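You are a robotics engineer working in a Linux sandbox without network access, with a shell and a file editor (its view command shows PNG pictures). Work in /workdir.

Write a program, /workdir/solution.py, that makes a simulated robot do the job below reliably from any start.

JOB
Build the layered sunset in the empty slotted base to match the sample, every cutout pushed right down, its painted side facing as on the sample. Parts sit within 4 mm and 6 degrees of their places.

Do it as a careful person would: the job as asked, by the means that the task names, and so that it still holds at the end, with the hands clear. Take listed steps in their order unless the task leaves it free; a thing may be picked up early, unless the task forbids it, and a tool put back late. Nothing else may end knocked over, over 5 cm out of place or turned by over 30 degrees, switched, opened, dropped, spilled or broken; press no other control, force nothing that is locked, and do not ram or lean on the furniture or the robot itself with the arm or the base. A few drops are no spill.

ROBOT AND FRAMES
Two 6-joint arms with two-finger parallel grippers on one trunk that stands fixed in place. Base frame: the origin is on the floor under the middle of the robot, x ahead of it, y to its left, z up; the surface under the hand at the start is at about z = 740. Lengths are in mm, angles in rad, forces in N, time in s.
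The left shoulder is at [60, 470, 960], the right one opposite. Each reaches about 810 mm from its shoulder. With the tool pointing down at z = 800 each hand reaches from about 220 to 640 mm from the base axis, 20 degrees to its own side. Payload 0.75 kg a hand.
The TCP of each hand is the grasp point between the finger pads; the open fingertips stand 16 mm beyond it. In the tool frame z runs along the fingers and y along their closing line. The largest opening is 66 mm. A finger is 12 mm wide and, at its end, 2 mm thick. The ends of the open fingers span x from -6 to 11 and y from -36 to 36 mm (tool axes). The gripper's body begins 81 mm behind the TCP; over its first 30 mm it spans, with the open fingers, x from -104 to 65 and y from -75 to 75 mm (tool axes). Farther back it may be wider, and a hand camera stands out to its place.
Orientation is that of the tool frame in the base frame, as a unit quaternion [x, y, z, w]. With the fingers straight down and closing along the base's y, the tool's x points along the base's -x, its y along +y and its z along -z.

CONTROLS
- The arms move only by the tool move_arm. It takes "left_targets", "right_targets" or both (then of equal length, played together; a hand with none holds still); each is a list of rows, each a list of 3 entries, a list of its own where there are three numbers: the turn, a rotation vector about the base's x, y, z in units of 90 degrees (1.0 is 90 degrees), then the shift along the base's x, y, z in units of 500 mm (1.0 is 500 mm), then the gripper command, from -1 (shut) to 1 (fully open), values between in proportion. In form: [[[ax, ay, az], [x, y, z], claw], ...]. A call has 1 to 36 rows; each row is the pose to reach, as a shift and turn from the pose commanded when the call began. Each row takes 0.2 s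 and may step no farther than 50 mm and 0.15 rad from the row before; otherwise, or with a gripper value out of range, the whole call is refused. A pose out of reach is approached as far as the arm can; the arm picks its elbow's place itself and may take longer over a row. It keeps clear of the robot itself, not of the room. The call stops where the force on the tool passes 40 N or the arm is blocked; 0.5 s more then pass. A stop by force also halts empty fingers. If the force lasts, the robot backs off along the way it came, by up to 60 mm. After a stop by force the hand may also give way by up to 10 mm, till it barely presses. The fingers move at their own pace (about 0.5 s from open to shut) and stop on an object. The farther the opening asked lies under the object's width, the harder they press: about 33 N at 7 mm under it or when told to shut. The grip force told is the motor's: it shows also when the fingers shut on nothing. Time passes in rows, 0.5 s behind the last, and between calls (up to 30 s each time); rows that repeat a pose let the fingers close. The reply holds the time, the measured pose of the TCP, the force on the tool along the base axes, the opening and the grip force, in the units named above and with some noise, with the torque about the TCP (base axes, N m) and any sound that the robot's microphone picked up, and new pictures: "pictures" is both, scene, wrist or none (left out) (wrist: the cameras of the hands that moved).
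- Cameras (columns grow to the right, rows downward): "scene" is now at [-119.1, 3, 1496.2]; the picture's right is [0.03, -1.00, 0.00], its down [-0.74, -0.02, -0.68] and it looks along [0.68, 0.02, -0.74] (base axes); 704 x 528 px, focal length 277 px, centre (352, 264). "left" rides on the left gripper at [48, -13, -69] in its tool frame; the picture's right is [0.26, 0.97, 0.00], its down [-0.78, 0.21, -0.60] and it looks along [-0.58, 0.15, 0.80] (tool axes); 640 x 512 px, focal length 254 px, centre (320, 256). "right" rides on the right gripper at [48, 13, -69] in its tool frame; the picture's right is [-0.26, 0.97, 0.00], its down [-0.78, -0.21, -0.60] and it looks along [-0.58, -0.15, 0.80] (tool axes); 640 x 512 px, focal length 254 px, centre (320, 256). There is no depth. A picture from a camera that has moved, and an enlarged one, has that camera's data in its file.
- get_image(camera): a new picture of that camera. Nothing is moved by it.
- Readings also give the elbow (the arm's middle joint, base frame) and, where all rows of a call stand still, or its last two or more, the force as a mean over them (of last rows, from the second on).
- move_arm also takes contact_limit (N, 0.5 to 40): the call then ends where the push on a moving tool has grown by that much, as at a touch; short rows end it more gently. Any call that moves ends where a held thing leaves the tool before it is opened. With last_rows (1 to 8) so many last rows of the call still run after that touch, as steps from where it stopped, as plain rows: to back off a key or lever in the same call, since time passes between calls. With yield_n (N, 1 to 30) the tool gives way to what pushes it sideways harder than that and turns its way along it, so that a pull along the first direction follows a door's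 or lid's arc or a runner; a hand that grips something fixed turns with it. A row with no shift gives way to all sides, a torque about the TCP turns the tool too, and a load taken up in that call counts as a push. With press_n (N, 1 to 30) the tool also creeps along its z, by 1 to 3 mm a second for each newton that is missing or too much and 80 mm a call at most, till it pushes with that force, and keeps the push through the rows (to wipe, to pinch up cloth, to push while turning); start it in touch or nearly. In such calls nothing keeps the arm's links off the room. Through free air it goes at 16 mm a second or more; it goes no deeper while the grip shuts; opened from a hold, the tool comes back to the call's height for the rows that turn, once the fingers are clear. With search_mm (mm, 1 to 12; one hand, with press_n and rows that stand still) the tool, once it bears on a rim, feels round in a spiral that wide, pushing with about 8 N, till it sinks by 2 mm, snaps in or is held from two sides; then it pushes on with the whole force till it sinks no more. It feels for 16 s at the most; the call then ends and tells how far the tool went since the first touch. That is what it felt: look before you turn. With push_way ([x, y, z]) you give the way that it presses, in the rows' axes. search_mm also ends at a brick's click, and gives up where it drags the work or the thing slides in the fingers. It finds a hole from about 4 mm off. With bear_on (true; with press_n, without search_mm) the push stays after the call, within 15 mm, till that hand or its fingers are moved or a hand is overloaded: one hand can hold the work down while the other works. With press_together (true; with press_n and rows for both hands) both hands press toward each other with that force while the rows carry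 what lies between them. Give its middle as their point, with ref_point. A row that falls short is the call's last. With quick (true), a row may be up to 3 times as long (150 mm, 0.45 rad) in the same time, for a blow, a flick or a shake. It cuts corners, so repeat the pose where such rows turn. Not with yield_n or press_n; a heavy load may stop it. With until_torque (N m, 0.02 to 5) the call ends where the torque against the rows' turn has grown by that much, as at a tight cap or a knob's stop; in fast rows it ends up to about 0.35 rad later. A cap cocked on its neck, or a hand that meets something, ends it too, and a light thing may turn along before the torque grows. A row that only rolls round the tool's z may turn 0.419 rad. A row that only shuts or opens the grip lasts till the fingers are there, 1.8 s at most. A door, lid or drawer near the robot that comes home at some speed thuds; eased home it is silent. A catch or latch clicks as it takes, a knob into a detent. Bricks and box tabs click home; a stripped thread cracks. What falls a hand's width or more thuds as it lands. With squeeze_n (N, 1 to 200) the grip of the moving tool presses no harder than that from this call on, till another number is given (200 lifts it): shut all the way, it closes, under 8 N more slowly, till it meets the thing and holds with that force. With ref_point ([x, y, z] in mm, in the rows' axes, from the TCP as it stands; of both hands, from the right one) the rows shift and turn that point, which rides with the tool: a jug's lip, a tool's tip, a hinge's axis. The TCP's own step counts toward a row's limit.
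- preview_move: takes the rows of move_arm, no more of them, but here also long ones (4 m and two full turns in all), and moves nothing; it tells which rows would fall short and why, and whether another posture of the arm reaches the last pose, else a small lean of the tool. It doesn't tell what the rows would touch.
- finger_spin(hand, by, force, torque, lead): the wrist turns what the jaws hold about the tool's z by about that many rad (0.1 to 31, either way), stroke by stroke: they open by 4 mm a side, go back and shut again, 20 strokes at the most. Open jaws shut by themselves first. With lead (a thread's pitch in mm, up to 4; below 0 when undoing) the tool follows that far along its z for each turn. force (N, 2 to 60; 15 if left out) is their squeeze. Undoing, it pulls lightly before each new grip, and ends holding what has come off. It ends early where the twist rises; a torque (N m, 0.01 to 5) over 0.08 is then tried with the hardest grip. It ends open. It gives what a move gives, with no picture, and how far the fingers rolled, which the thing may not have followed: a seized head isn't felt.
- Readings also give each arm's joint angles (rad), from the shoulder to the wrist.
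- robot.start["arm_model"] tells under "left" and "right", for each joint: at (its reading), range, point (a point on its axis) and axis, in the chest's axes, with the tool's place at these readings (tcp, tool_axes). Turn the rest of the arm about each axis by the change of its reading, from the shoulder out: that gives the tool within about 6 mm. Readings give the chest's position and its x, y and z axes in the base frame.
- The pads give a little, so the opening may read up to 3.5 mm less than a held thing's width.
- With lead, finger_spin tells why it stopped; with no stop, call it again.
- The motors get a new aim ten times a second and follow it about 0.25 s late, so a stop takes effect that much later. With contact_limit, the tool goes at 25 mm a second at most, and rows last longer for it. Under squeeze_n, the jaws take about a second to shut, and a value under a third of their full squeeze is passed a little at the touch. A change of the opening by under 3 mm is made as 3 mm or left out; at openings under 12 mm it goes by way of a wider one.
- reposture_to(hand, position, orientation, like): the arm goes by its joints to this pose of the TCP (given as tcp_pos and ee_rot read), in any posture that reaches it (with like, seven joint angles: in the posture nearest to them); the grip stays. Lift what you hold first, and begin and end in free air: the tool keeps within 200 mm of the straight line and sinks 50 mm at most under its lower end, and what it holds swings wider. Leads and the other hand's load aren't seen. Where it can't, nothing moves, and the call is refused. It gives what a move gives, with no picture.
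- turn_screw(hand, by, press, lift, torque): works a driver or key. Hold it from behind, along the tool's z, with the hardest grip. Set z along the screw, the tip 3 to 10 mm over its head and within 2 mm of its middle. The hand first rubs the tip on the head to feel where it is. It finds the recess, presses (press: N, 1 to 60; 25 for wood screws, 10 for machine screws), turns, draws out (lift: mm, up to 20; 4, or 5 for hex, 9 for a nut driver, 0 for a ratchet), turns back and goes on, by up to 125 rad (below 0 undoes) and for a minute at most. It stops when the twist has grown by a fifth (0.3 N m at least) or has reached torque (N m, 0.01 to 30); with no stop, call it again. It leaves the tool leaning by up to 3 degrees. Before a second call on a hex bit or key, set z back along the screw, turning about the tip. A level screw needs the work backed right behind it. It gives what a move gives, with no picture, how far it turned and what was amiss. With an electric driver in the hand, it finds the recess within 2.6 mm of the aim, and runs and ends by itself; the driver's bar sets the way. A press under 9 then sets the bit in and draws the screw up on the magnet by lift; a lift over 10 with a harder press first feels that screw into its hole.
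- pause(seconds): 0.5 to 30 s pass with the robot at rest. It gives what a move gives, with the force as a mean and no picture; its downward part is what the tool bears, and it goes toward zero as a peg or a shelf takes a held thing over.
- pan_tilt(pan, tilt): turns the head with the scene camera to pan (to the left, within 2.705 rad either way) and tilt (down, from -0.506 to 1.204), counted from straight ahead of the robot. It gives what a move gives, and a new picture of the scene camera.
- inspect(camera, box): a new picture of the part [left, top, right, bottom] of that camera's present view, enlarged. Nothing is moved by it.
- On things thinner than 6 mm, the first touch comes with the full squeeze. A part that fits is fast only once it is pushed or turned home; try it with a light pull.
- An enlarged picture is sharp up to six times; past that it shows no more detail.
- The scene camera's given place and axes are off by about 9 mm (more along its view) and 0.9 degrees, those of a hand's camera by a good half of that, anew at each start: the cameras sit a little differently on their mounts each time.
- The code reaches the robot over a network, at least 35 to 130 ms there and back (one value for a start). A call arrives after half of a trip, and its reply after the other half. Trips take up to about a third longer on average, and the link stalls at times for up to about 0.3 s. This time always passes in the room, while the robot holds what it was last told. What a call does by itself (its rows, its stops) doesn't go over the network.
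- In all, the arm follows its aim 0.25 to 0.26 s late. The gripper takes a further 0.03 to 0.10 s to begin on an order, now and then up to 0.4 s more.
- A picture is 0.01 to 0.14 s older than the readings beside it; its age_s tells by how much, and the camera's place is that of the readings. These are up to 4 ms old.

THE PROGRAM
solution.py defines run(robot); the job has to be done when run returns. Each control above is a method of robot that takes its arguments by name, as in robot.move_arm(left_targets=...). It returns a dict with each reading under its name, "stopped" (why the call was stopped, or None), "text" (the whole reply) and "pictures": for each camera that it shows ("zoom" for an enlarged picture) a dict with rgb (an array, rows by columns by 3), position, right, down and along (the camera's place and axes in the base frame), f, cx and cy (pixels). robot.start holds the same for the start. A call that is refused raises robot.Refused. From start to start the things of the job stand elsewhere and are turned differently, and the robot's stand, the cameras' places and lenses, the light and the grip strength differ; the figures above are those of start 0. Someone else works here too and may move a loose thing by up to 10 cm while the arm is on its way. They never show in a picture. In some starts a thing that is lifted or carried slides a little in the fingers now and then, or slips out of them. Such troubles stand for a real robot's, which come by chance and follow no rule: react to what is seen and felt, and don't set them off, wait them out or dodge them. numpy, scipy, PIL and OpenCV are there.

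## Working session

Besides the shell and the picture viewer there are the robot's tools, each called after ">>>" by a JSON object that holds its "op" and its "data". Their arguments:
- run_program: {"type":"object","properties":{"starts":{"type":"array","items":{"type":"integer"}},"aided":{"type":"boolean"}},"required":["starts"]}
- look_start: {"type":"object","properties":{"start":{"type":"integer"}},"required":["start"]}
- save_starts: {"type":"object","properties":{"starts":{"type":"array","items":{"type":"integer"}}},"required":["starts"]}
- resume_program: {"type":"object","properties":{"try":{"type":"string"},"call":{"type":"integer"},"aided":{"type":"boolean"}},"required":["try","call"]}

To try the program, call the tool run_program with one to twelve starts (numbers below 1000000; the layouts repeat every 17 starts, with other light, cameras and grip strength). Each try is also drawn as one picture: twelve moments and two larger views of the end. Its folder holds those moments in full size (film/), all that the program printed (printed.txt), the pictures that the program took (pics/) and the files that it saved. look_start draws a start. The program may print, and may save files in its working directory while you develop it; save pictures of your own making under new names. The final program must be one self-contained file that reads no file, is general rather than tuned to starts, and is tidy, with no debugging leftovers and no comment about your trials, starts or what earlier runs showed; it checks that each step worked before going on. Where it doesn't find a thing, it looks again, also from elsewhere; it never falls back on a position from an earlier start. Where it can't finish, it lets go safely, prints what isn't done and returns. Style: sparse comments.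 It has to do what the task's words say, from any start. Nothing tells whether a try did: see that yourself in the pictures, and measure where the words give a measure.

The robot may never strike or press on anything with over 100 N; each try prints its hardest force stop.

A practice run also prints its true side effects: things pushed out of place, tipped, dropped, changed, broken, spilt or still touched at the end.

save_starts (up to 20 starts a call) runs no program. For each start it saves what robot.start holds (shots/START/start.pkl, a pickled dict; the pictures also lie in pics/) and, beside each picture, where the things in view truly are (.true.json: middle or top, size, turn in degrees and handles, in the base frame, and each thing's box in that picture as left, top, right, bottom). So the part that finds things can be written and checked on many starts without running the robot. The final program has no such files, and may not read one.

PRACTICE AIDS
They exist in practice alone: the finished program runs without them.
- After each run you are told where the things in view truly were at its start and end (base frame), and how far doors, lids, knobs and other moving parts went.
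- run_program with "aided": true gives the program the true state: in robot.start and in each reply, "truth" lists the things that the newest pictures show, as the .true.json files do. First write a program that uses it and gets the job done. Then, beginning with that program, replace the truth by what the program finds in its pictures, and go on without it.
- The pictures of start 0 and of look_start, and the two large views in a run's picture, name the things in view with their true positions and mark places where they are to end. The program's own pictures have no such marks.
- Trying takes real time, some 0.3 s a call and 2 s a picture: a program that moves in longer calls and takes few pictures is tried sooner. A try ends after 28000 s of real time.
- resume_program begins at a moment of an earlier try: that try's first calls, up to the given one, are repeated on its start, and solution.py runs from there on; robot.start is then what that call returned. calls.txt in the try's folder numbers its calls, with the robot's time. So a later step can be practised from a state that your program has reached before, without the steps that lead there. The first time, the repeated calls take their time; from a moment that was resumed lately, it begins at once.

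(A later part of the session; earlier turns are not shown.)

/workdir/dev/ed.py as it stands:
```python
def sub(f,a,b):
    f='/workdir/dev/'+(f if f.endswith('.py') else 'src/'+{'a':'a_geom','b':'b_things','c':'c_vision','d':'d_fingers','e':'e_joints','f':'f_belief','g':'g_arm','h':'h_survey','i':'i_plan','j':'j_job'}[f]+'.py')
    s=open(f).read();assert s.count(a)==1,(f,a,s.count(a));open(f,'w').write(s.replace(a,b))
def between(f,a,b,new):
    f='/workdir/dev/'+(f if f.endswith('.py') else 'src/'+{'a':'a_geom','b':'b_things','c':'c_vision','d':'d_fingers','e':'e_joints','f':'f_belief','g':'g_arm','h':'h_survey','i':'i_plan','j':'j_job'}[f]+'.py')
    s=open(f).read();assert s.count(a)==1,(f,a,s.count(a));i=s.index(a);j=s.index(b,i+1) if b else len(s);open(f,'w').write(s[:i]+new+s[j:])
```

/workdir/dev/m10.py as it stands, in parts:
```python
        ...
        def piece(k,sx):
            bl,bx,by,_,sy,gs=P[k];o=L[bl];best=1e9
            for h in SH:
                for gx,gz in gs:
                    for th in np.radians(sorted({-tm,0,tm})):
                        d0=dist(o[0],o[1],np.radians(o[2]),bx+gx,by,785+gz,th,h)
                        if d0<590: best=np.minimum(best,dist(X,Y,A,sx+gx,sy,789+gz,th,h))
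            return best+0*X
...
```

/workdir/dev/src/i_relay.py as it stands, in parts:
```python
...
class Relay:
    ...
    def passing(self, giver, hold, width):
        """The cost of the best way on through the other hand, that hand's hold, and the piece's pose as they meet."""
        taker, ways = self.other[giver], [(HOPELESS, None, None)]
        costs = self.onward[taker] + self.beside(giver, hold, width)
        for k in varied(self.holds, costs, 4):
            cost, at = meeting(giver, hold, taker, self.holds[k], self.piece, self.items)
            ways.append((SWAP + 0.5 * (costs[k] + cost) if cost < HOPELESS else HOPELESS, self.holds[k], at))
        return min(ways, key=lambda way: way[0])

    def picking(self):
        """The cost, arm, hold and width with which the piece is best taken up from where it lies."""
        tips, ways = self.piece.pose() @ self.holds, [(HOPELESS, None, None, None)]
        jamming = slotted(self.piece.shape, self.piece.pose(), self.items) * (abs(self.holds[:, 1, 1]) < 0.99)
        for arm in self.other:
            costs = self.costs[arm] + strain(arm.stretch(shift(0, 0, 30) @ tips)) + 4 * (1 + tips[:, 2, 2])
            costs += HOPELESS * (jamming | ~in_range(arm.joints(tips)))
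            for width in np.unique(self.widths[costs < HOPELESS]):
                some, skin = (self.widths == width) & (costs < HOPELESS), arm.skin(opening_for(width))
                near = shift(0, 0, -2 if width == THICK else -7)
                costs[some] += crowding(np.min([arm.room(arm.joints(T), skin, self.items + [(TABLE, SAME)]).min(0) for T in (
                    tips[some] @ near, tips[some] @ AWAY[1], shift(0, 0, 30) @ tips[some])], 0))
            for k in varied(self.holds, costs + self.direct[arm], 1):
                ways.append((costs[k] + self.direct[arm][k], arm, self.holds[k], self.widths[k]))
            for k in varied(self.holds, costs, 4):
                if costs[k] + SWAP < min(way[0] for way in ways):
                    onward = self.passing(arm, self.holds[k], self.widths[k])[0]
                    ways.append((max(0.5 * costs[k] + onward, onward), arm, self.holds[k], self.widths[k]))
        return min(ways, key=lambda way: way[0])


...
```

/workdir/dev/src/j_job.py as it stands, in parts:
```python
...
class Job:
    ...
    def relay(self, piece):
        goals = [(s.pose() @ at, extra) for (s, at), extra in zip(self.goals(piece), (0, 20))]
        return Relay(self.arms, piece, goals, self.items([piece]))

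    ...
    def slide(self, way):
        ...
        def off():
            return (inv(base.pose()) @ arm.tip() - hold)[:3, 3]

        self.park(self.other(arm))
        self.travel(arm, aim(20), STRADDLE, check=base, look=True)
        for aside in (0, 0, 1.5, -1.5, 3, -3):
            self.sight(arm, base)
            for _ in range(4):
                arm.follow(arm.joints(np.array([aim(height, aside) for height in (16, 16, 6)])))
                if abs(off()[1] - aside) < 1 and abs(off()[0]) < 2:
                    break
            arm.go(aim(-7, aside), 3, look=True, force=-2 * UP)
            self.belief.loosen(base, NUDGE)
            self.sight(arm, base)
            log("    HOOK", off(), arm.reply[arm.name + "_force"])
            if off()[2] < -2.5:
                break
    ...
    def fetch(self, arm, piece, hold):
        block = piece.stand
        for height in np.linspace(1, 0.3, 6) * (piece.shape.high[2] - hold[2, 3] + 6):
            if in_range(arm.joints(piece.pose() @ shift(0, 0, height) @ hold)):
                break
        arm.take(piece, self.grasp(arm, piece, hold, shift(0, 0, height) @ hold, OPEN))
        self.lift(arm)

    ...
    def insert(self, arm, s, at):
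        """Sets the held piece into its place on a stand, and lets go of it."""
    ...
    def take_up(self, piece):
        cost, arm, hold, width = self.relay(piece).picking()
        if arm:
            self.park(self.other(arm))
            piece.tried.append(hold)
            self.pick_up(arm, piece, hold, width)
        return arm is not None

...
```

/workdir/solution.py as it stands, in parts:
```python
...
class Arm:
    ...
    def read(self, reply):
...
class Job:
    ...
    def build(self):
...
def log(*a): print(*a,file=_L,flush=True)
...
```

>>> {"op": "run_program", "data": {"starts": [19,21,23,25], "aided": true}}

```text
start 19: the program ran to its end; ended at 603 s after 234 calls; force stops 0; side effects: none; picture: runs/044_start19/film.png
truly, at the start (base frame, mm): slotted base middle [476.0, 75.0, 752.0], turned -32.0 degrees; sky panel middle [507.0, 371.0, 828.0], turned -114.0 degrees; lighthouse cutout middle [495.0, 480.0, 793.0], turned -114.0 degrees; cloud cutout middle [461.0, 402.0, 804.0], turned -114.0 degrees; tall pine cutout middle [422.0, 315.0, 791.0], turned -114.0 degrees; hill cutout middle [428.0, 466.0, 773.0], turned -114.0 degrees; short pine cutout middle [374.0, 342.0, 779.0], turned -114.0 degrees; mountain cutout middle [588.0, -276.0, 788.0], turned -75.0 degrees; sun cutout middle [512.0, -203.0, 804.0], turned -75.0 degrees; sailboat cutout middle [534.0, -290.0, 788.0], turned -75.0 degrees; cloud cutout middle [557.0, -377.0, 804.0], turned -75.0 degrees; wave cutout middle [481.0, -304.0, 763.0], turned -75.0 degrees; drying block middle [457.0, 393.0, 750.0], turned -114.0 degrees; drying block middle [534.0, -290.0, 750.0], turned -75.0 degrees
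truly, at the end (base frame, mm): slotted base middle [320.0, -10.0, 752.0], turned -62.0 degrees; sky panel middle [369.0, 17.0, 832.0], turned -62.0 degrees; lighthouse cutout middle [339.0, -104.0, 797.0], turned -62.0 degrees; cloud cutout middle [312.0, 64.0, 808.0], turned -61.0 degrees; tall pine cutout middle [224.0, 50.0, 795.0], turned -61.0 degrees; hill cutout middle [264.0, 35.0, 777.0], turned -62.0 degrees; short pine cutout middle [249.0, 4.0, 783.0], turned -61.0 degrees; mountain cutout middle [320.0, -10.0, 792.0], turned -62.0 degrees; sun cutout middle [345.0, 3.0, 808.0], turned -62.0 degrees; sailboat cutout middle [308.0, -46.0, 792.0], turned -62.0 degrees; cloud cutout middle [377.0, -57.0, 808.0], turned -62.0 degrees; wave cutout middle [295.0, -83.0, 767.0], turned -62.0 degrees; drying block middle [454.0, 394.0, 750.0], turned -113.0 degrees
moved block 2 29
Looking again: the block 2 is not where it was
moved base 53
Looking again: the base is not where it was
moved base 55
Looking again: the base is not where it was
The sunset is built.
calls 234 cpu 108 placed 11 fell []

start 21: the program ran to its end; ended at 578 s after 222 calls; force stops 0; side effects: none; picture: runs/044_start21/film.png
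truly, at the start (base frame, mm): slotted base middle [336.0, 46.0, 752.0], turned -179.0 degrees; sky panel middle [479.0, 274.0, 828.0], turned -107.0 degrees; lighthouse cutout middle [455.0, 381.0, 793.0], turned -107.0 degrees; cloud cutout middle [430.0, 300.0, 804.0], turned -107.0 degrees; tall pine cutout middle [401.0, 209.0, 791.0], turned -107.0 degrees; hill cutout middle [391.0, 359.0, 773.0], turned -107.0 degrees; short pine cutout middle [350.0, 230.0, 779.0], turned -107.0 degrees; mountain cutout middle [422.0, -211.0, 788.0], turned -73.0 degrees; sun cutout middle [343.0, -141.0, 804.0], turned -73.0 degrees; sailboat cutout middle [370.0, -227.0, 788.0], turned -73.0 degrees; cloud cutout middle [396.0, -313.0, 804.0], turned -73.0 degrees; wave cutout middle [317.0, -243.0, 763.0], turned -73.0 degrees; drying block middle [427.0, 290.0, 750.0], turned -107.0 degrees; drying block middle [370.0, -227.0, 750.0], turned -73.0 degrees; glued sunset sample middle [639.0, -31.0, 862.0], turned -91.0 degrees
truly, at the end (base frame, mm): slotted base middle [336.0, 46.0, 752.0], turned -179.0 degrees; sky panel middle [337.0, -10.0, 832.0], turned -179.0 degrees; lighthouse cutout middle [243.0, 72.0, 797.0], turned -179.0 degrees; cloud cutout middle [405.0, 19.0, 808.0], turned -179.0 degrees; tall pine cutout middle [433.0, 104.0, 795.0], turned -178.0 degrees; hill cutout middle [401.0, 75.0, 777.0], turned -179.0 degrees; short pine cutout middle [381.0, 103.0, 783.0], turned -179.0 degrees; mountain cutout middle [336.0, 46.0, 792.0], turned -179.0 degrees; sun cutout middle [337.0, 18.0, 808.0], turned -179.0 degrees; sailboat cutout middle [309.0, 73.0, 792.0], turned -179.0 degrees; cloud cutout middle [269.0, 16.0, 808.0], turned -179.0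 degrees; wave cutout middle [283.0, 101.0, 767.0], turned -179.0 degrees; drying block middle [426.0, 291.0, 750.0], turned -107.0 degrees; drying block middle [369.0, -227.0, 750.0], turned -73.0 degrees
moved base 45
Looking again: the base is not where it was
moved block 2 40
Looking again: the block 2 is not where it was
moved block 2 72
Looking again: the block 2 is not where it was
The sunset is built.
calls 222 cpu 99 placed 11 fell []

start 23: the program ran to its end; ended at 647 s after 247 calls; force stops 0; side effects: none; picture: runs/044_start23/film.png
truly, at the start (base frame, mm): slotted base middle [455.0, 82.0, 752.0], turned -5.0 degrees; sky panel middle [587.0, 320.0, 828.0], turned -95.0 degrees; lighthouse cutout middle [540.0, 419.0, 793.0], turned -95.0 degrees; cloud cutout middle [533.0, 335.0, 804.0], turned -95.0 degrees; tall pine cutout middle [524.0, 240.0, 791.0], turned -95.0 degrees; hill cutout middle [482.0, 384.0, 773.0], turned -95.0 degrees; short pine cutout middle [470.0, 250.0, 779.0], turned -95.0 degrees; mountain cutout middle [459.0, -192.0, 788.0], turned -94.0 degrees; sun cutout middle [410.0, -98.0, 804.0], turned -94.0 degrees; sailboat cutout middle [404.0, -188.0, 788.0], turned -94.0 degrees; cloud cutout middle [398.0, -278.0, 804.0], turned -94.0 degrees; wave cutout middle [349.0, -185.0, 763.0], turned -94.0 degrees; drying block middle [404.0, -188.0, 750.0], turned -94.0 degrees; drying block middle [532.0, 325.0, 750.0], turned -95.0 degrees
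truly, at the end (base frame, mm): slotted base middle [403.0, 24.0, 752.0], turned -4.0 degrees; sky panel middle [406.0, 79.0, 832.0], turned -4.0 degrees; lighthouse cutout middle [493.0, -10.0, 797.0], turned -4.0 degrees; cloud cutout middle [472.0, 47.0, 808.0], turned -3.0 degrees; tall pine cutout middle [301.0, -26.0, 795.0], turned -3.0 degrees; hill cutout middle [335.0, 0.0, 777.0], turned -4.0 degrees; short pine cutout middle [353.0, -29.0, 783.0], turned -4.0 degrees; mountain cutout middle [402.0, 23.0, 792.0], turned -4.0 degrees; sun cutout middle [405.0, 51.0, 808.0], turned -3.0 degrees; sailboat cutout middle [427.0, -6.0, 792.0], turned -4.0 degrees; cloud cutout middle [336.0, 56.0, 808.0], turned -4.0 degrees; wave cutout middle [451.0, -36.0, 767.0], turned -3.0 degrees
moved base 91
Looking again: the base is not where it was
moved base 76
Looking again: the base is not where it was
moved block 2 21
Looking again: the block 2 is not where it was
The sunset is built.
calls 247 cpu 117 placed 11 fell []

start 25: the program ran to its end; ended at 736 s after 265 calls; force stops 0; side effects: none; picture: runs/044_start25/film.png
truly, at the start (base frame, mm): slotted base middle [529.0, -12.0, 752.0], turned 92.0 degrees; sky panel middle [561.0, 302.0, 828.0], turned -87.0 degrees; lighthouse cutout middle [502.0, 394.0, 793.0], turned -87.0 degrees; cloud cutout middle [506.0, 309.0, 804.0], turned -87.0 degrees; tall pine cutout middle [510.0, 214.0, 791.0], turned -87.0 degrees; hill cutout middle [449.0, 352.0, 773.0], turned -87.0 degrees; short pine cutout middle [455.0, 217.0, 779.0], turned -87.0 degrees; mountain cutout middle [467.0, -337.0, 788.0], turned -73.0 degrees; sun cutout middle [387.0, -267.0, 804.0], turned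 -73.0 degrees; sailboat cutout middle [414.0, -353.0, 788.0], turned -73.0 degrees; cloud cutout middle [441.0, -439.0, 804.0], turned -73.0 degrees; wave cutout middle [362.0, -370.0, 763.0], turned -73.0 degrees; drying block middle [414.0, -353.0, 750.0], turned -73.0 degrees; drying block middle [506.0, 299.0, 750.0], turned -87.0 degrees
truly, at the end (base frame, mm): slotted base middle [281.0, -14.0, 752.0], turned 96.0 degrees; sky panel middle [225.0, -19.0, 832.0], turned 96.0 degrees; lighthouse cutout middle [300.0, 80.0, 797.0], turned 96.0 degrees; cloud cutout middle [246.0, 50.0, 808.0], turned 96.0 degrees; tall pine cutout middle [346.0, -106.0, 795.0], turned 95.0 degrees; hill cutout middle [315.0, -77.0, 777.0], turned 96.0 degrees; short pine cutout middle [341.0, -54.0, 783.0], turned 96.0 degrees; mountain cutout middle [281.0, -14.0, 792.0], turned 96.0 degrees; sun cutout middle [253.0, -17.0, 808.0], turned 95.0 degrees; sailboat cutout middle [306.0, 14.0, 792.0], turned 95.0 degrees; cloud cutout middle [260.0, -85.0, 808.0], turned 96.0 degrees; wave cutout middle [331.0, 43.0, 768.0], turned 96.0 degrees; drying block middle [414.0, -353.0, 750.0], turned -73.0 degrees
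moved base 77
Looking again: the base is not where it was
moved block 2 99
Looking again: the block 2 is not where it was
moved block 2 73
Looking again: the block 2 is not where it was
The sunset is built.
calls 265 cpu 126 placed 11 fell []
```

```bash
cd /workdir/dev; cat build.sh; cat > final.sh <<'EOF'
#!/bin/bash
cd /workdir/dev; ./build.sh >/dev/null; grep -v '^ *log(' /workdir/solution.py > /tmp/s.py && mv /tmp/s.py /workdir/solution.py; python3 -m py_compile /workdir/solution.py && wc /workdir/solution.py; rm -rf /workdir/__pycache__
EOF
chmod +x final.sh; ./final.sh; python3 - <<'EOF'
import ast,re,collections
src=open('/workdir/solution.py').read();t=ast.parse(src)
names=collections.Counter(re.findall(r'[A-Za-z_]\w*',src))
for n in ast.walk(t):
    if isinstance(n,(ast.FunctionDef,ast.ClassDef)) and names[n.name]<2: print('unused def',n.name)
    if isinstance(n,ast.Name) and isinstance(n.ctx,ast.Store) and names[n.id]<2: print('unused name',n.id,n.lineno)
    if isinstance(n,ast.Attribute) and isinstance(n.ctx,ast.Store) and names[n.attr]<2: print('unused attr',n.attr,n.lineno)
for f in ast.walk(t):
    if isinstance(f,ast.FunctionDef):
        loads={n.id for n in ast.walk(f) if isinstance(n,ast.Name) and isinstance(n.ctx,ast.Load)}
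        for n in ast.walk(f):
            if isinstance(n,ast.Name) and isinstance(n.ctx,ast.Store) and n.id not in loads and n.id!='_': print('unused local',f.name,n.id,n.lineno)
        for a in f.args.args:
            if a.arg not in loads and a.arg!='self': print('unused arg',f.name,a.arg)
print(max(map(len,src.split('\n'))), sum(len(l)>120 for l in src.split('\n')), sum(len(l)>130 for l in src.split('\n')))
print(re.findall(r'.*\b(?:log|u6|_N)\b.*',src))
EOF
grep -n "#" /workdir/solution.py | cut -c1-200
```

```text
#!/bin/bash
# build.sh [extra dev files]: concatenates src into solution.py
cd /workdir/dev; python3 - "$@" <<'PY'
import sys,glob
parts=[open(f).read().strip('\n') for f in sorted(glob.glob('src/*.py'))]+[open(f).read().strip('\n') for f in sys.argv[1:]]
open('/workdir/solution.py','w').write('\n\n\n'.join(parts)+'\n')
PY
python3 -m py_compile /workdir/solution.py && wc -l /workdir/solution.py
  2219  14226 110730 /workdir/solution.py
unused def run
unused def __getitem__
unused arg solid grow
unused local fetch block 1961
unused local take_up cost 2126
132 30 2
['    return (np.log(value + 0.3) + value) / 2', '    r, g, b = np.moveaxis(np.log((cv2.GaussianBlur(view.rgb, (0, 0), 0.8) + 8) / (white + 8)), 2, 0)']
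94:# ---------------------------------------------------------------- the things
195:        self.middle, self.weight = self.inside(400).mean(0), mask.sum() * self.CELL ** 2 * 3.5e-5  # in N
290:# Where the cutouts stand in the sample, low ones first, and on each of the two drying blocks.
312:# ---------------------------------------------------------------- seeing
502:# ---------------------------------------------------------------- the fingers
503:# The tip frame has the tool's axes and lies midway between the ends of the fingers.
594:# ---------------------------------------------------------------- an arm's joints
595:# Waist, shoulder, elbow, forearm roll, wrist, roll. Poses are counted from the shoulder.
634:# ---------------------------------------------------------------- what is known
761:        self.tried, self.tries = [], 0  # the holds taken on it, and the deliveries begun with the last
763:        self.last, self.patience = None, 10  # its pose when it was last lost, and how much more it is sought
791:# ---------------------------------------------------------------- moving an arm
793:SLACK = np.array([4.5, 14, 5, 2.5, 4.5, 7]) / 1000  # how far each joint trails its command, by friction
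794:SCATTER = np.array([2.5, 4, 5, 5, 6, 6]) / 1000  # how much its resting place varies
795:STIFFNESS = np.array([150, 265, 227, 30, 37, 20]) * 1000.0  # N mm per rad
817:        self.fingers = inv(self.mount) @ TIP  # from the tip frame to the camera
821:        self.lead = Belief()  # by how much the joints' commands have to lead them
834:            self.tool[:3, :3] = self.view.camera[:3, :3] @ self.mount[:3, :3].T  # told with more digits
975:# ---------------------------------------------------------------- finding things by colour
977:# Log brightness, red less green, and blue less green, against the white table.
983:BARE = (0.13, -0.36)  # the last two of these for the back of a cutout
1034:    table[160 // CELL:245 // CELL] = table[245 // CELL]  # the robot's plate hides this strip from the head
1038:# ---------------------------------------------------------------- finding a cutout that has fallen
1154:# ---------------------------------------------------------------- choosing grasps and ways
1156:OPEN = 17.0  # the opening with which the fingers come and go
1157:STRADDLE = 21.0  # that with which they go round the wall of the base
1158:HIGH = 930.0  # above everything that stands in a block
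1362:    lever = abs(80 * rub[..., 2] - x * rub[..., 1] + y * rub[..., 0])  # with which the friction twists the grip
1435:# ---------------------------------------------------------------- getting a fallen cutout upright into a hand
1437:SWAP = 8.0  # the cost of passing it from hand to hand
1495:    if abs(given[1, 1]) < 0.8:  # between its edges it swings round, unless it is kept as level as it has borne to be
1584:# ---------------------------------------------------------------- the job
1586:GOOD = 0.55  # the share of a model's edges that a true match shows at least
1587:NUDGE = [0.5, 0.5, 0.005]  # how far a touch may shift a stand
1588:GAZES = [(0, 0.85), (0.35, 0.95), (-0.35, 0.95), (0, 0.6)]  # pan and tilt of the head
1589:SLIDING = np.array([5, 0.3, 6, 0.015, 0.1, 0.01])  # how far a piece may have slid in the fingers
1632:    # ---- looking
1684:        if not known and s is not self.sample:  # which way round it stands shows better from close up
1735:        if found is None and better:  # it does not slide upwards, but seen edge-on it may seem to
1849:    # ---- moving
2066:            felt = low - 0.3 if 1 < low < 8 else high if high < -1 else 0  # standing on the board tells its height
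2096:    # ---- the whole
2169:        seen, eyes = {piece: np.zeros(2) for piece in self.base.pieces}, []  # edge points found in place, and shown
```

```bash
cd /workdir/dev; cat > /tmp/e.py <<'EOF'
import sys,re; sys.path.insert(0,'/workdir/dev')
from ed import *
sub('j','''        block = piece.stand
        for height''','''        for height''')
sub('j','cost, arm, hold, width = self.relay(piece).picking()','arm, hold, width = self.relay(piece).picking()')
sub('src/i_relay.py','"""The cost, arm, hold and width with which','"""The arm, hold and width with which')
sub('src/i_relay.py','''        return min(ways, key=lambda way: way[0])


def way_out''','''        return min(ways, key=lambda way: way[0])[1:]


def way_out''')
EOF
python3 /tmp/e.py; ./build.sh dbg.py; cp -r src src_bak9
```

```text
2317 /workdir/solution.py
```

>>> {"op": "run_program", "data": {"starts": [200,201,202,203,204,205,206,207,208,209,210,211], "aided": true}}

```text
start 200: the program ran to its end; ended at 605 s after 241 calls; force stops 1, the hardest at 40 N; side effects: none; picture: runs/045_start200/film.png
truly, at the start (base frame, mm): slotted base middle [430.0, 125.0, 752.0], turned 176.0 degrees; sky panel middle [441.0, 447.0, 828.0], turned -64.0 degrees; lighthouse cutout middle [349.0, 508.0, 793.0], turned -64.0 degrees; cloud cutout middle [387.0, 432.0, 804.0], turned -64.0 degrees; tall pine cutout middle [429.0, 347.0, 791.0], turned -64.0 degrees; hill cutout middle [318.0, 448.0, 773.0], turned -64.0 degrees; short pine cutout middle [377.0, 327.0, 779.0], turned -64.0 degrees; mountain cutout middle [443.0, -106.0, 788.0], turned -66.0 degrees; sun cutout middle [357.0, -46.0, 804.0], turned -66.0 degrees; sailboat cutout middle [393.0, -128.0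, 788.0], turned -66.0 degrees; cloud cutout middle [429.0, -210.0, 804.0], turned -66.0 degrees; wave cutout middle [343.0, -150.0, 763.0], turned -66.0 degrees; drying block middle [393.0, -128.0, 750.0], turned -66.0 degrees; drying block middle [391.0, 423.0, 750.0], turned -64.0 degrees; glued sunset sample middle [736.0, 80.0, 862.0], turned -81.0 degrees
truly, at the end (base frame, mm): slotted base middle [342.0, 172.0, 752.0], turned -163.0 degrees; sky panel middle [358.0, 119.0, 832.0], turned -163.0 degrees; lighthouse cutout middle [246.0, 172.0, 797.0], turned -163.0 degrees; cloud cutout middle [415.0, 165.0, 808.0], turned -163.0 degrees; tall pine cutout middle [418.0, 255.0, 795.0], turned -163.0 degrees; hill cutout middle [396.0, 218.0, 777.0], turned -163.0 degrees; short pine cutout middle [369.0, 239.0, 783.0], turned -163.0 degrees; mountain cutout middle [342.0, 172.0, 792.0], turned -163.0 degrees; sun cutout middle [350.0, 146.0, 808.0], turned -163.0 degrees; sailboat cutout middle [309.0, 191.0, 792.0], turned -163.0 degrees; cloud cutout middle [285.0, 125.0, 808.0], turned -163.0 degrees; wave cutout middle [276.0, 211.0, 767.0], turned -163.0 degrees; drying block middle [390.0, 424.0, 750.0], turned -64.0 degrees
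Looking again: a move was stopped: stopped in row 1 (left hand): the force on the tool passed its limit at 40 N (the readings are from after the stop); the commanded pose is now the measured one
The sunset is built.
calls 241 cpu 95 placed 11 fell []

start 201: the program ran to its end; ended at 593 s after 227 calls; force stops 0; side effects: none; picture: runs/045_start201/film.png
truly, at the start (base frame, mm): slotted base middle [497.0, 16.0, 752.0], turned 175.0 degrees; sky panel middle [478.0, 305.0, 828.0], turned -94.0 degrees; lighthouse cutout middle [430.0, 404.0, 793.0], turned -94.0 degrees; cloud cutout middle [424.0, 319.0, 804.0], turned -94.0 degrees; tall pine cutout middle [417.0, 224.0, 791.0], turned -94.0 degrees; hill cutout middle [373.0, 368.0, 773.0], turned -94.0 degrees; short pine cutout middle [363.0, 233.0, 779.0], turned -94.0 degrees; mountain cutout middle [671.0, -331.0, 788.0], turned -94.0 degrees; sun cutout middle [622.0, -237.0, 804.0], turned -94.0 degrees; sailboat cutout middle [616.0, -327.0, 788.0], turned -94.0 degrees; cloud cutout middle [611.0, -417.0, 804.0], turned -94.0 degrees; wave cutout middle [561.0, -324.0, 763.0], turned -94.0 degrees; drying block middle [423.0, 309.0, 750.0], turned -94.0 degrees
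truly, at the end (base frame, mm): slotted base middle [376.0, 29.0, 752.0], turned -173.0 degrees; sky panel middle [383.0, -26.0, 832.0], turned -173.0 degrees; lighthouse cutout middle [281.0, 46.0, 797.0], turned -173.0 degrees; cloud cutout middle [312.0, -7.0, 808.0], turned -173.0 degrees; tall pine cutout middle [467.0, 97.0, 795.0], turned -173.0 degrees; hill cutout middle [438.0, 65.0, 777.0], turned -173.0 degrees; short pine cutout middle [415.0, 90.0, 783.0], turned -173.0 degrees; mountain cutout middle [376.0, 29.0, 792.0], turned -173.0 degrees; sun cutout middle [380.0, 1.0, 808.0], turned -173.0 degrees; sailboat cutout middle [347.0, 54.0, 792.0], turned -173.0 degrees; cloud cutout middle [447.0, 10.0, 808.0], turned -173.0 degrees; wave cutout middle [318.0, 78.0, 767.0], turned -173.0 degrees; drying block middle [422.0, 309.0, 750.0], turned -94.0 degrees
The sunset is built.
calls 227 cpu 92 placed 11 fell []

start 202: the program ran to its end; ended at 546 s after 225 calls; force stops 0; side effects: none; picture: runs/045_start202/film.png
truly, at the start (base frame, mm): slotted base middle [442.0, 127.0, 752.0], turned -57.0 degrees; sky panel middle [486.0, 445.0, 828.0], turned -92.0 degrees; lighthouse cutout middle [435.0, 542.0, 793.0], turned -92.0 degrees; cloud cutout middle [431.0, 457.0, 804.0], turned -92.0 degrees; tall pine cutout middle [427.0, 362.0, 791.0], turned -92.0 degrees; hill cutout middle [378.0, 504.0, 773.0], turned -92.0 degrees; short pine cutout middle [373.0, 369.0, 779.0], turned -92.0 degrees; mountain cutout middle [346.0, -211.0, 788.0], turned -80.0 degrees; sun cutout middle [276.0, -132.0, 804.0], turned -80.0 degrees; sailboat cutout middle [292.0, -220.0, 788.0], turned -80.0 degrees; cloud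 cutout middle [307.0, -309.0, 804.0], turned -80.0 degrees; wave cutout middle [238.0, -230.0, 763.0], turned -80.0 degrees; drying block middle [431.0, 447.0, 750.0], turned -92.0 degrees; drying block middle [292.0, -220.0, 750.0], turned -80.0 degrees; glued sunset sample middle [699.0, 54.0, 862.0], turned -84.0 degrees
truly, at the end (base frame, mm): slotted base middle [291.0, 70.0, 752.0], turned -82.0 degrees; sky panel middle [347.0, 77.0, 832.0], turned -82.0 degrees; lighthouse cutout middle [275.0, -25.0, 797.0], turned -82.0 degrees; cloud cutout middle [310.0, 142.0, 808.0], turned -82.0 degrees; tall pine cutout middle [223.0, 160.0, 795.0], turned -82.0 degrees; hill cutout middle [255.0, 132.0, 777.0], turned -82.0 degrees; short pine cutout middle [229.0, 109.0, 783.0], turned -82.0 degrees; mountain cutout middle [291.0, 70.0, 792.0], turned -82.0 degrees; sun cutout middle [319.0, 74.0, 808.0], turned -82.0 degrees; sailboat cutout middle [267.0, 40.0, 792.0], turned -83.0 degrees; cloud cutout middle [328.0, 6.0, 808.0], turned -83.0 degrees; wave cutout middle [242.0, 11.0, 767.0], turned -82.0 degrees; drying block middle [429.0, 447.0, 750.0], turned -92.0 degrees; drying block middle [290.0, -221.0, 750.0], turned -80.0 degrees
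The sunset is built.
calls 225 cpu 104 placed 11 fell []

start 203: the program ran to its end; ended at 534 s after 215 calls; force stops 0; side effects: none; picture: runs/045_start203/film.png
truly, at the start (base frame, mm): slotted base middle [352.0, -26.0, 752.0], turned -154.0 degrees; sky panel middle [460.0, 294.0, 828.0], turned -90.0 degrees; lighthouse cutout middle [404.0, 388.0, 793.0], turned -90.0 degrees; cloud cutout middle [405.0, 303.0, 804.0], turned -90.0 degrees; tall pine cutout middle [406.0, 208.0, 791.0], turned -90.0 degrees; hill cutout middle [350.0, 348.0, 773.0], turned -90.0 degrees; short pine cutout middle [351.0, 213.0, 779.0], turned -90.0 degrees; mountain cutout middle [383.0, -305.0, 788.0], turned -66.0 degrees; sun cutout middle [297.0, -245.0, 804.0], turned -66.0 degrees; sailboat cutout middle [333.0, -327.0, 788.0], turned -66.0 degrees; cloud cutout middle [369.0, -410.0, 804.0], turned -66.0 degrees; wave cutout middle [283.0, -349.0, 763.0], turned -66.0 degrees; drying block middle [405.0, 293.0, 750.0], turned -90.0 degrees; drying block middle [333.0, -327.0, 750.0], turned -66.0 degrees; glued sunset sample middle [702.0, -44.0, 862.0], turned -73.0 degrees
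truly, at the end (base frame, mm): slotted base middle [335.0, 9.0, 752.0], turned -126.0 degrees; sky panel middle [381.0, -24.0, 832.0], turned -126.0 degrees; lighthouse cutout middle [259.0, -48.0, 797.0], turned -126.0 degrees; cloud cutout middle [398.0, 47.0, 808.0], turned -126.0 degrees; tall pine cutout middle [348.0, 121.0, 795.0], turned -126.0 degrees; hill cutout middle [352.0, 79.0, 777.0], turned -126.0 degrees; short pine cutout middle [318.0, 79.0, 783.0], turned -126.0 degrees; mountain cutout middle [336.0, 9.0, 792.0], turned -126.0 degrees; sun cutout middle [358.0, -8.0, 808.0], turned -126.0 degrees; sailboat cutout middle [298.0, 4.0, 792.0], turned -126.0 degrees; cloud cutout middle [318.0, -62.0, 808.0], turned -127.0 degrees; wave cutout middle [259.0, 0.0, 767.0], turned -126.0 degrees; drying block middle [332.0, -328.0, 750.0], turned -66.0 degrees; drying block middle [403.0, 294.0, 750.0], turned -90.0 degrees
The sunset is built.
calls 215 cpu 93 placed 11 fell []

start 204: the program ran to its end; ended at 574 s after 244 calls; force stops 0; side effects: none; picture: runs/045_start204/film.png
truly, at the start (base frame, mm): slotted base middle [442.0, -63.0, 752.0], turned -15.0 degrees; sky panel middle [484.0, 275.0, 828.0], turned -96.0 degrees; lighthouse cutout middle [439.0, 375.0, 793.0], turned -96.0 degrees; cloud cutout middle [430.0, 291.0, 804.0], turned -96.0 degrees; tall pine cutout middle [420.0, 196.0, 791.0], turned -96.0 degrees; hill cutout middle [380.0, 341.0, 773.0], turned -96.0 degrees; short pine cutout middle [366.0, 207.0, 779.0], turned -96.0 degrees; mountain cutout middle [550.0, -345.0, 788.0], turned -87.0 degrees; sun cutout middle [490.0, -257.0, 804.0], turned -87.0 degrees; sailboat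 cutout middle [495.0, -347.0, 788.0], turned -87.0 degrees; cloud cutout middle [499.0, -437.0, 804.0], turned -87.0 degrees; wave cutout middle [440.0, -350.0, 763.0], turned -87.0 degrees; drying block middle [429.0, 281.0, 750.0], turned -96.0 degrees; drying block middle [495.0, -347.0, 750.0], turned -87.0 degrees
truly, at the end (base frame, mm): slotted base middle [344.0, -52.0, 752.0], turned -48.0 degrees; sky panel middle [385.0, -14.0, 832.0], turned -48.0 degrees; lighthouse cutout middle [385.0, -139.0, 797.0], turned -47.0 degrees; cloud cutout middle [319.0, 17.0, 808.0], turned -47.0 degrees; tall pine cutout middle [237.0, -17.0, 795.0], turned -48.0 degrees; hill cutout middle [279.0, -22.0, 777.0], turned -48.0 degrees; short pine cutout middle [272.0, -56.0, 783.0], turned -47.0 degrees; mountain cutout middle [344.0, -52.0, 792.0], turned -48.0 degrees; sun cutout middle [365.0, -34.0, 808.0], turned -48.0 degrees; sailboat cutout middle [341.0, -91.0, 792.0], turned -47.0 degrees; cloud cutout middle [411.0, -84.0, 808.0], turned -48.0 degrees; wave cutout middle [338.0, -129.0, 767.0], turned -48.0 degrees; drying block middle [427.0, 281.0, 750.0], turned -96.0 degrees; drying block middle [492.0, -348.0, 750.0], turned -87.0 degrees
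The sunset is built.
calls 244 cpu 102 placed 11 fell []

start 205: the program ran to its end; ended at 695 s after 261 calls; force stops 0; side effects: none; picture: runs/045_start205/film.png
truly, at the start (base frame, mm): slotted base middle [420.0, 88.0, 752.0], turned -95.0 degrees; sky panel middle [520.0, 398.0, 828.0], turned -94.0 degrees; lighthouse cutout middle [471.0, 496.0, 793.0], turned -94.0 degrees; cloud cutout middle [465.0, 411.0, 804.0], turned -94.0 degrees; tall pine cutout middle [459.0, 317.0, 791.0], turned -94.0 degrees; hill cutout middle [414.0, 460.0, 773.0], turned -94.0 degrees; short pine cutout middle [405.0, 325.0, 779.0], turned -94.0 degrees; mountain cutout middle [526.0, -243.0, 788.0], turned -108.0 degrees; sun cutout middle [501.0, -141.0, 804.0], turned -108.0 degrees; sailboat cutout middle [473.0, -227.0, 788.0], turned -108.0 degrees; cloud cutout middle [446.0, -312.0, 804.0], turned -108.0 degrees; wave cutout middle [421.0, -210.0, 763.0], turned -108.0 degrees; drying block middle [473.0, -227.0, 750.0], turned -108.0 degrees; drying block middle [465.0, 401.0, 750.0], turned -94.0 degrees; glued sunset sample middle [710.0, 12.0, 862.0], turned -80.0 degrees
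truly, at the end (base frame, mm): slotted base middle [277.0, 43.0, 752.0], turned -92.0 degrees; sky panel middle [333.0, 42.0, 832.0], turned -92.0 degrees; lighthouse cutout middle [247.0, -48.0, 797.0], turned -91.0 degrees; cloud cutout middle [307.0, 110.0, 808.0], turned -92.0 degrees; tall pine cutout middle [224.0, 143.0, 795.0], turned -91.0 degrees; hill cutout middle [251.0, 110.0, 777.0], turned -91.0 degrees; short pine cutout middle [222.0, 91.0, 783.0], turned -92.0 degrees; mountain cutout middle [277.0, 42.0, 792.0], turned -92.0 degrees; sun cutout middle [305.0, 42.0, 808.0], turned -92.0 degrees; sailboat cutout middle [248.0, 17.0, 792.0], turned -92.0 degrees; cloud cutout middle [304.0, -26.0, 808.0], turned -92.0 degrees; wave cutout middle [220.0, -8.0, 767.0], turned -92.0 degrees; drying block middle [463.0, 402.0, 750.0], turned -94.0 degrees
Looking again: the sky has slipped from the fingers
Looking again: the sky is not where it was
Looking again: the sky is not where it was
The sunset is built.
calls 261 cpu 162 placed 11 fell ['sky']

start 206: the program ran to its end; ended at 554 s after 227 calls; force stops 0; side effects: none; picture: runs/045_start206/film.png
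truly, at the start (base frame, mm): slotted base middle [476.0, 75.0, 752.0], turned -32.0 degrees; sky panel middle [507.0, 371.0, 828.0], turned -114.0 degrees; lighthouse cutout middle [495.0, 480.0, 793.0], turned -114.0 degrees; cloud cutout middle [461.0, 402.0, 804.0], turned -114.0 degrees; tall pine cutout middle [422.0, 315.0, 791.0], turned -114.0 degrees; hill cutout middle [428.0, 466.0, 773.0], turned -114.0 degrees; short pine cutout middle [374.0, 342.0, 779.0], turned -114.0 degrees; mountain cutout middle [588.0, -276.0, 788.0], turned -75.0 degrees; sun cutout middle [512.0, -203.0, 804.0], turned -75.0 degrees; sailboat cutout middle [534.0, -290.0, 788.0], turned -75.0 degrees; cloud cutout middle [557.0, -377.0, 804.0], turned -75.0 degrees; wave cutout middle [481.0, -304.0, 763.0], turned -75.0 degrees; drying block middle [457.0, 393.0, 750.0], turned -114.0 degrees
truly, at the end (base frame, mm): slotted base middle [318.0, -11.0, 752.0], turned -62.0 degrees; sky panel middle [367.0, 16.0, 832.0], turned -62.0 degrees; lighthouse cutout middle [336.0, -105.0, 797.0], turned -62.0 degrees; cloud cutout middle [310.0, 62.0, 808.0], turned -62.0 degrees; tall pine cutout middle [222.0, 49.0, 795.0], turned -62.0 degrees; hill cutout middle [262.0, 34.0, 777.0], turned -62.0 degrees; short pine cutout middle [247.0, 3.0, 783.0], turned -62.0 degrees; mountain cutout middle [318.0, -11.0, 792.0], turned -62.0 degrees; sun cutout middle [342.0, 2.0, 808.0], turned -62.0 degrees; sailboat cutout middle [305.0, -48.0, 792.0], turned -62.0 degrees; cloud cutout middle [374.0, -58.0, 808.0], turned -62.0 degrees; wave cutout middle [293.0, -84.0, 767.0], turned -62.0 degrees; drying block middle [455.0, 393.0, 750.0], turned -113.0 degrees
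The sunset is built.
calls 227 cpu 98 placed 11 fell []

start 207: the program ran to its end; ended at 641 s after 256 calls; force stops 0; side effects: none; picture: runs/045_start207/film.png
truly, at the start (base frame, mm): slotted base middle [376.0, -63.0, 752.0], turned -167.0 degrees; sky panel middle [432.0, 195.0, 828.0], turned -113.0 degrees; lighthouse cutout middle [418.0, 304.0, 793.0], turned -113.0 degrees; cloud cutout middle [385.0, 226.0, 804.0], turned -113.0 degrees; tall pine cutout middle [348.0, 138.0, 791.0], turned -113.0 degrees; hill cutout middle [352.0, 289.0, 773.0], turned -113.0 degrees; short pine cutout middle [300.0, 164.0, 779.0], turned -113.0 degrees; mountain cutout middle [456.0, -336.0, 788.0], turned -94.0 degrees; sun cutout middle [407.0, -242.0, 804.0], turned -94.0 degrees; sailboat cutout middle [401.0, -332.0, 788.0], turned -94.0 degrees; cloud cutout middle [395.0, -422.0, 804.0], turned -94.0 degrees; wave cutout middle [346.0, -328.0, 763.0], turned -94.0 degrees; drying block middle [381.0, 217.0, 750.0], turned -113.0 degrees; drying block middle [401.0, -332.0, 750.0], turned -94.0 degrees
truly, at the end (base frame, mm): slotted base middle [338.0, -29.0, 752.0], turned 169.0 degrees; sky panel middle [327.0, -84.0, 832.0], turned 169.0 degrees; lighthouse cutout middle [253.0, 17.0, 797.0], turned 169.0 degrees; cloud cutout middle [266.0, -43.0, 808.0], turned 169.0 degrees; tall pine cutout middle [445.0, 7.0, 795.0], turned 169.0 degrees; hill cutout middle [408.0, -14.0, 777.0], turned 169.0 degrees; short pine cutout middle [394.0, 17.0, 783.0], turned 169.0 degrees; mountain cutout middle [338.0, -29.0, 792.0], turned 169.0 degrees; sun cutout middle [333.0, -56.0, 808.0], turned 169.0 degrees;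 sailboat cutout middle [318.0, 4.0, 792.0], turned 169.0 degrees; cloud cutout middle [399.0, -70.0, 808.0], turned 169.0 degrees; wave cutout middle [298.0, 36.0, 767.0], turned 169.0 degrees; drying block middle [399.0, -333.0, 750.0], turned -94.0 degrees
Looking again: the base is not where it was
The sunset is built.
calls 256 cpu 105 placed 11 fell []

start 208: the program ran to its end; ended at 588 s after 236 calls; force stops 0; side effects: none; picture: runs/045_start208/film.png
truly, at the start (base frame, mm): slotted base middle [336.0, 46.0, 752.0], turned -179.0 degrees; sky panel middle [479.0, 273.0, 828.0], turned -107.0 degrees; lighthouse cutout middle [455.0, 381.0, 793.0], turned -107.0 degrees; cloud cutout middle [430.0, 299.0, 804.0], turned -107.0 degrees; tall pine cutout middle [401.0, 209.0, 791.0], turned -107.0 degrees; hill cutout middle [391.0, 359.0, 773.0], turned -107.0 degrees; short pine cutout middle [350.0, 230.0, 779.0], turned -107.0 degrees; mountain cutout middle [422.0, -211.0, 788.0], turned -73.0 degrees; sun cutout middle [343.0, -141.0, 804.0], turned -73.0 degrees; sailboat cutout middle [369.0, -227.0, 788.0], turned -73.0 degrees; cloud cutout middle [396.0, -313.0, 804.0], turned -73.0 degrees; wave cutout middle [317.0, -243.0, 763.0], turned -73.0 degrees; drying block middle [427.0, 290.0, 750.0], turned -107.0 degrees; drying block middle [369.0, -227.0, 750.0], turned -73.0 degrees; glued sunset sample middle [639.0, -31.0, 862.0], turned -92.0 degrees
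truly, at the end (base frame, mm): slotted base middle [336.0, 46.0, 752.0], turned -179.0 degrees; sky panel middle [337.0, -10.0, 832.0], turned -179.0 degrees; lighthouse cutout middle [243.0, 72.0, 797.0], turned -179.0 degrees; cloud cutout middle [404.0, 19.0, 808.0], turned -179.0 degrees; tall pine cutout middle [433.0, 104.0, 795.0], turned -179.0 degrees; hill cutout middle [401.0, 75.0, 777.0], turned -179.0 degrees; short pine cutout middle [381.0, 103.0, 783.0], turned -179.0 degrees; mountain cutout middle [336.0, 46.0, 792.0], turned -179.0 degrees; sun cutout middle [337.0, 18.0, 808.0], turned -179.0 degrees; sailboat cutout middle [309.0, 73.0, 792.0], turned -179.0 degrees; cloud cutout middle [268.0, 16.0, 808.0], turned -179.0 degrees; wave cutout middle [283.0, 101.0, 767.0], turned -179.0 degrees; drying block middle [367.0, -228.0, 750.0], turned -73.0 degrees; drying block middle [426.0, 290.0, 750.0], turned -108.0 degrees
The sunset is built.
calls 236 cpu 94 placed 11 fell []

start 209: the program ran to its end; ended at 611 s after 235 calls; force stops 0; side effects: none; picture: runs/045_start209/film.png
truly, at the start (base frame, mm): slotted base middle [516.0, 56.0, 752.0], turned -174.0 degrees; sky panel middle [490.0, 334.0, 828.0], turned -108.0 degrees; lighthouse cutout middle [467.0, 442.0, 793.0], turned -108.0 degrees; cloud cutout middle [440.0, 361.0, 804.0], turned -108.0 degrees; tall pine cutout middle [411.0, 270.0, 791.0], turned -108.0 degrees; hill cutout middle [402.0, 421.0, 773.0], turned -108.0 degrees; short pine cutout middle [360.0, 292.0, 779.0], turned -108.0 degrees; mountain cutout middle [437.0, -255.0, 788.0], turned -56.0 degrees; sun cutout middle [341.0, -211.0, 804.0], turned -56.0 degrees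; sailboat cutout middle [391.0, -286.0, 788.0], turned -56.0 degrees; cloud cutout middle [442.0, -360.0, 804.0], turned -56.0 degrees; wave cutout middle [346.0, -316.0, 763.0], turned -56.0 degrees; drying block middle [437.0, 351.0, 750.0], turned -108.0 degrees; drying block middle [391.0, -286.0, 750.0], turned -56.0 degrees
truly, at the end (base frame, mm): slotted base middle [336.0, -24.0, 752.0], turned 174.0 degrees; sky panel middle [330.0, -79.0, 832.0], turned 174.0 degrees; lighthouse cutout middle [247.0, 14.0, 797.0], turned 174.0 degrees; cloud cutout middle [265.0, -44.0, 808.0], turned 174.0 degrees; tall pine cutout middle [439.0, 21.0, 795.0], turned 174.0 degrees; hill cutout middle [404.0, -3.0, 777.0], turned 174.0 degrees; short pine cutout middle [388.0, 27.0, 783.0], turned 174.0 degrees; mountain cutout middle [336.0, -23.0, 792.0], turned 174.0 degrees; sun cutout middle [333.0, -51.0, 808.0], turned 174.0 degrees; sailboat cutout middle [314.0, 7.0, 792.0], turned 174.0 degrees; cloud cutout middle [400.0, -59.0, 808.0], turned 173.0 degrees; wave cutout middle [290.0, 38.0, 767.0], turned 174.0 degrees; drying block middle [437.0, 351.0, 750.0], turned -108.0 degrees; drying block middle [390.0, -286.0, 750.0], turned -56.0 degrees
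The sunset is built.
calls 235 cpu 95 placed 11 fell []

start 210: the program ran to its end; ended at 604 s after 245 calls; force stops 0; side effects: none; picture: runs/045_start210/film.png
truly, at the start (base frame, mm): slotted base middle [455.0, 82.0, 752.0], turned -5.0 degrees; sky panel middle [586.0, 320.0, 828.0], turned -95.0 degrees; lighthouse cutout middle [540.0, 419.0, 793.0], turned -95.0 degrees; cloud cutout middle [533.0, 335.0, 804.0], turned -95.0 degrees; tall pine cutout middle [524.0, 240.0, 791.0], turned -95.0 degrees; hill cutout middle [482.0, 385.0, 773.0], turned -95.0 degrees; short pine cutout middle [470.0, 250.0, 779.0], turned -95.0 degrees; mountain cutout middle [459.0, -192.0, 788.0], turned -94.0 degrees; sun cutout middle [410.0, -98.0, 804.0], turned -94.0 degrees; sailboat cutout middle [404.0, -188.0, 788.0], turned -94.0 degrees; cloud cutout middle [399.0, -278.0, 804.0], turned -94.0 degrees; wave cutout middle [350.0, -185.0, 763.0], turned -94.0 degrees; drying block middle [404.0, -188.0, 750.0], turned -94.0 degrees; drying block middle [532.0, 325.0, 750.0], turned -95.0 degrees
truly, at the end (base frame, mm): slotted base middle [400.0, 20.0, 752.0], turned -4.0 degrees; sky panel middle [404.0, 76.0, 832.0], turned -4.0 degrees; lighthouse cutout middle [489.0, -15.0, 797.0], turned -4.0 degrees; cloud cutout middle [469.0, 43.0, 808.0], turned -4.0 degrees; tall pine cutout middle [298.0, -29.0, 795.0], turned -4.0 degrees; hill cutout middle [332.0, -3.0, 777.0], turned -4.0 degrees; short pine cutout middle [350.0, -33.0, 783.0], turned -4.0 degrees; mountain cutout middle [400.0, 19.0, 792.0], turned -4.0 degrees; sun cutout middle [402.0, 47.0, 808.0], turned -4.0 degrees; sailboat cutout middle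 [423.0, -10.0, 792.0], turned -4.0 degrees; cloud cutout middle [334.0, 53.0, 808.0], turned -4.0 degrees; wave cutout middle [447.0, -40.0, 767.0], turned -4.0 degrees
The sunset is built.
calls 245 cpu 100 placed 11 fell []

start 211: the program ran to its end; ended at 581 s after 229 calls; force stops 1, the hardest at 40 N; side effects: none; picture: runs/045_start211/film.png
truly, at the start (base frame, mm): slotted base middle [398.0, 38.0, 752.0], turned -126.0 degrees; sky panel middle [380.0, 405.0, 828.0], turned -78.0 degrees; lighthouse cutout middle [306.0, 486.0, 793.0], turned -78.0 degrees; cloud cutout middle [324.0, 403.0, 804.0], turned -78.0 degrees; tall pine cutout middle [344.0, 311.0, 791.0], turned -78.0 degrees; hill cutout middle [261.0, 436.0, 773.0], turned -78.0 degrees; short pine cutout middle [290.0, 304.0, 779.0], turned -78.0 degrees; mountain cutout middle [399.0, -259.0, 788.0], turned -64.0 degrees; sun cutout middle [310.0, -202.0, 804.0], turned -64.0 degrees; sailboat cutout middle [350.0, -283.0, 788.0], turned -64.0 degrees; cloud cutout middle [390.0, -364.0, 804.0], turned -64.0 degrees; wave cutout middle [300.0, -307.0, 763.0], turned -64.0 degrees; drying block middle [326.0, 394.0, 750.0], turned -78.0 degrees; drying block middle [350.0, -283.0, 750.0], turned -64.0 degrees; glued sunset sample middle [687.0, 39.0, 862.0], turned -83.0 degrees
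truly, at the end (base frame, mm): slotted base middle [310.0, 41.0, 752.0], turned -114.0 degrees; sky panel middle [362.0, 19.0, 832.0], turned -114.0 degrees; lighthouse cutout middle [248.0, -31.0, 797.0], turned -114.0 degrees; cloud cutout middle [364.0, 93.0, 808.0], turned -113.0 degrees; tall pine cutout middle [298.0, 154.0, 795.0], turned -114.0 degrees; hill cutout middle [311.0, 113.0, 777.0], turned -114.0 degrees; short pine cutout middle [278.0, 106.0, 783.0], turned -113.0 degrees; mountain cutout middle [310.0, 41.0, 792.0], turned -114.0 degrees; sun cutout middle [336.0, 30.0, 808.0], turned -114.0 degrees; sailboat cutout middle [274.0, 28.0, 792.0], turned -114.0 degrees; cloud cutout middle [309.0, -33.0, 808.0], turned -114.0 degrees; wave cutout middle [238.0, 16.0, 767.0], turned -114.0 degrees; drying block middle [326.0, 394.0, 750.0], turned -78.0 degrees; drying block middle [349.0, -283.0, 750.0], turned -64.0 degrees
Looking again: a move was stopped: stopped in row 2 (left hand): the force on the tool passed its limit at 40 N (the readings are from after the stop); the commanded pose is now the measured one
The sunset is built.
calls 229 cpu 105 placed 11 fell []
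```

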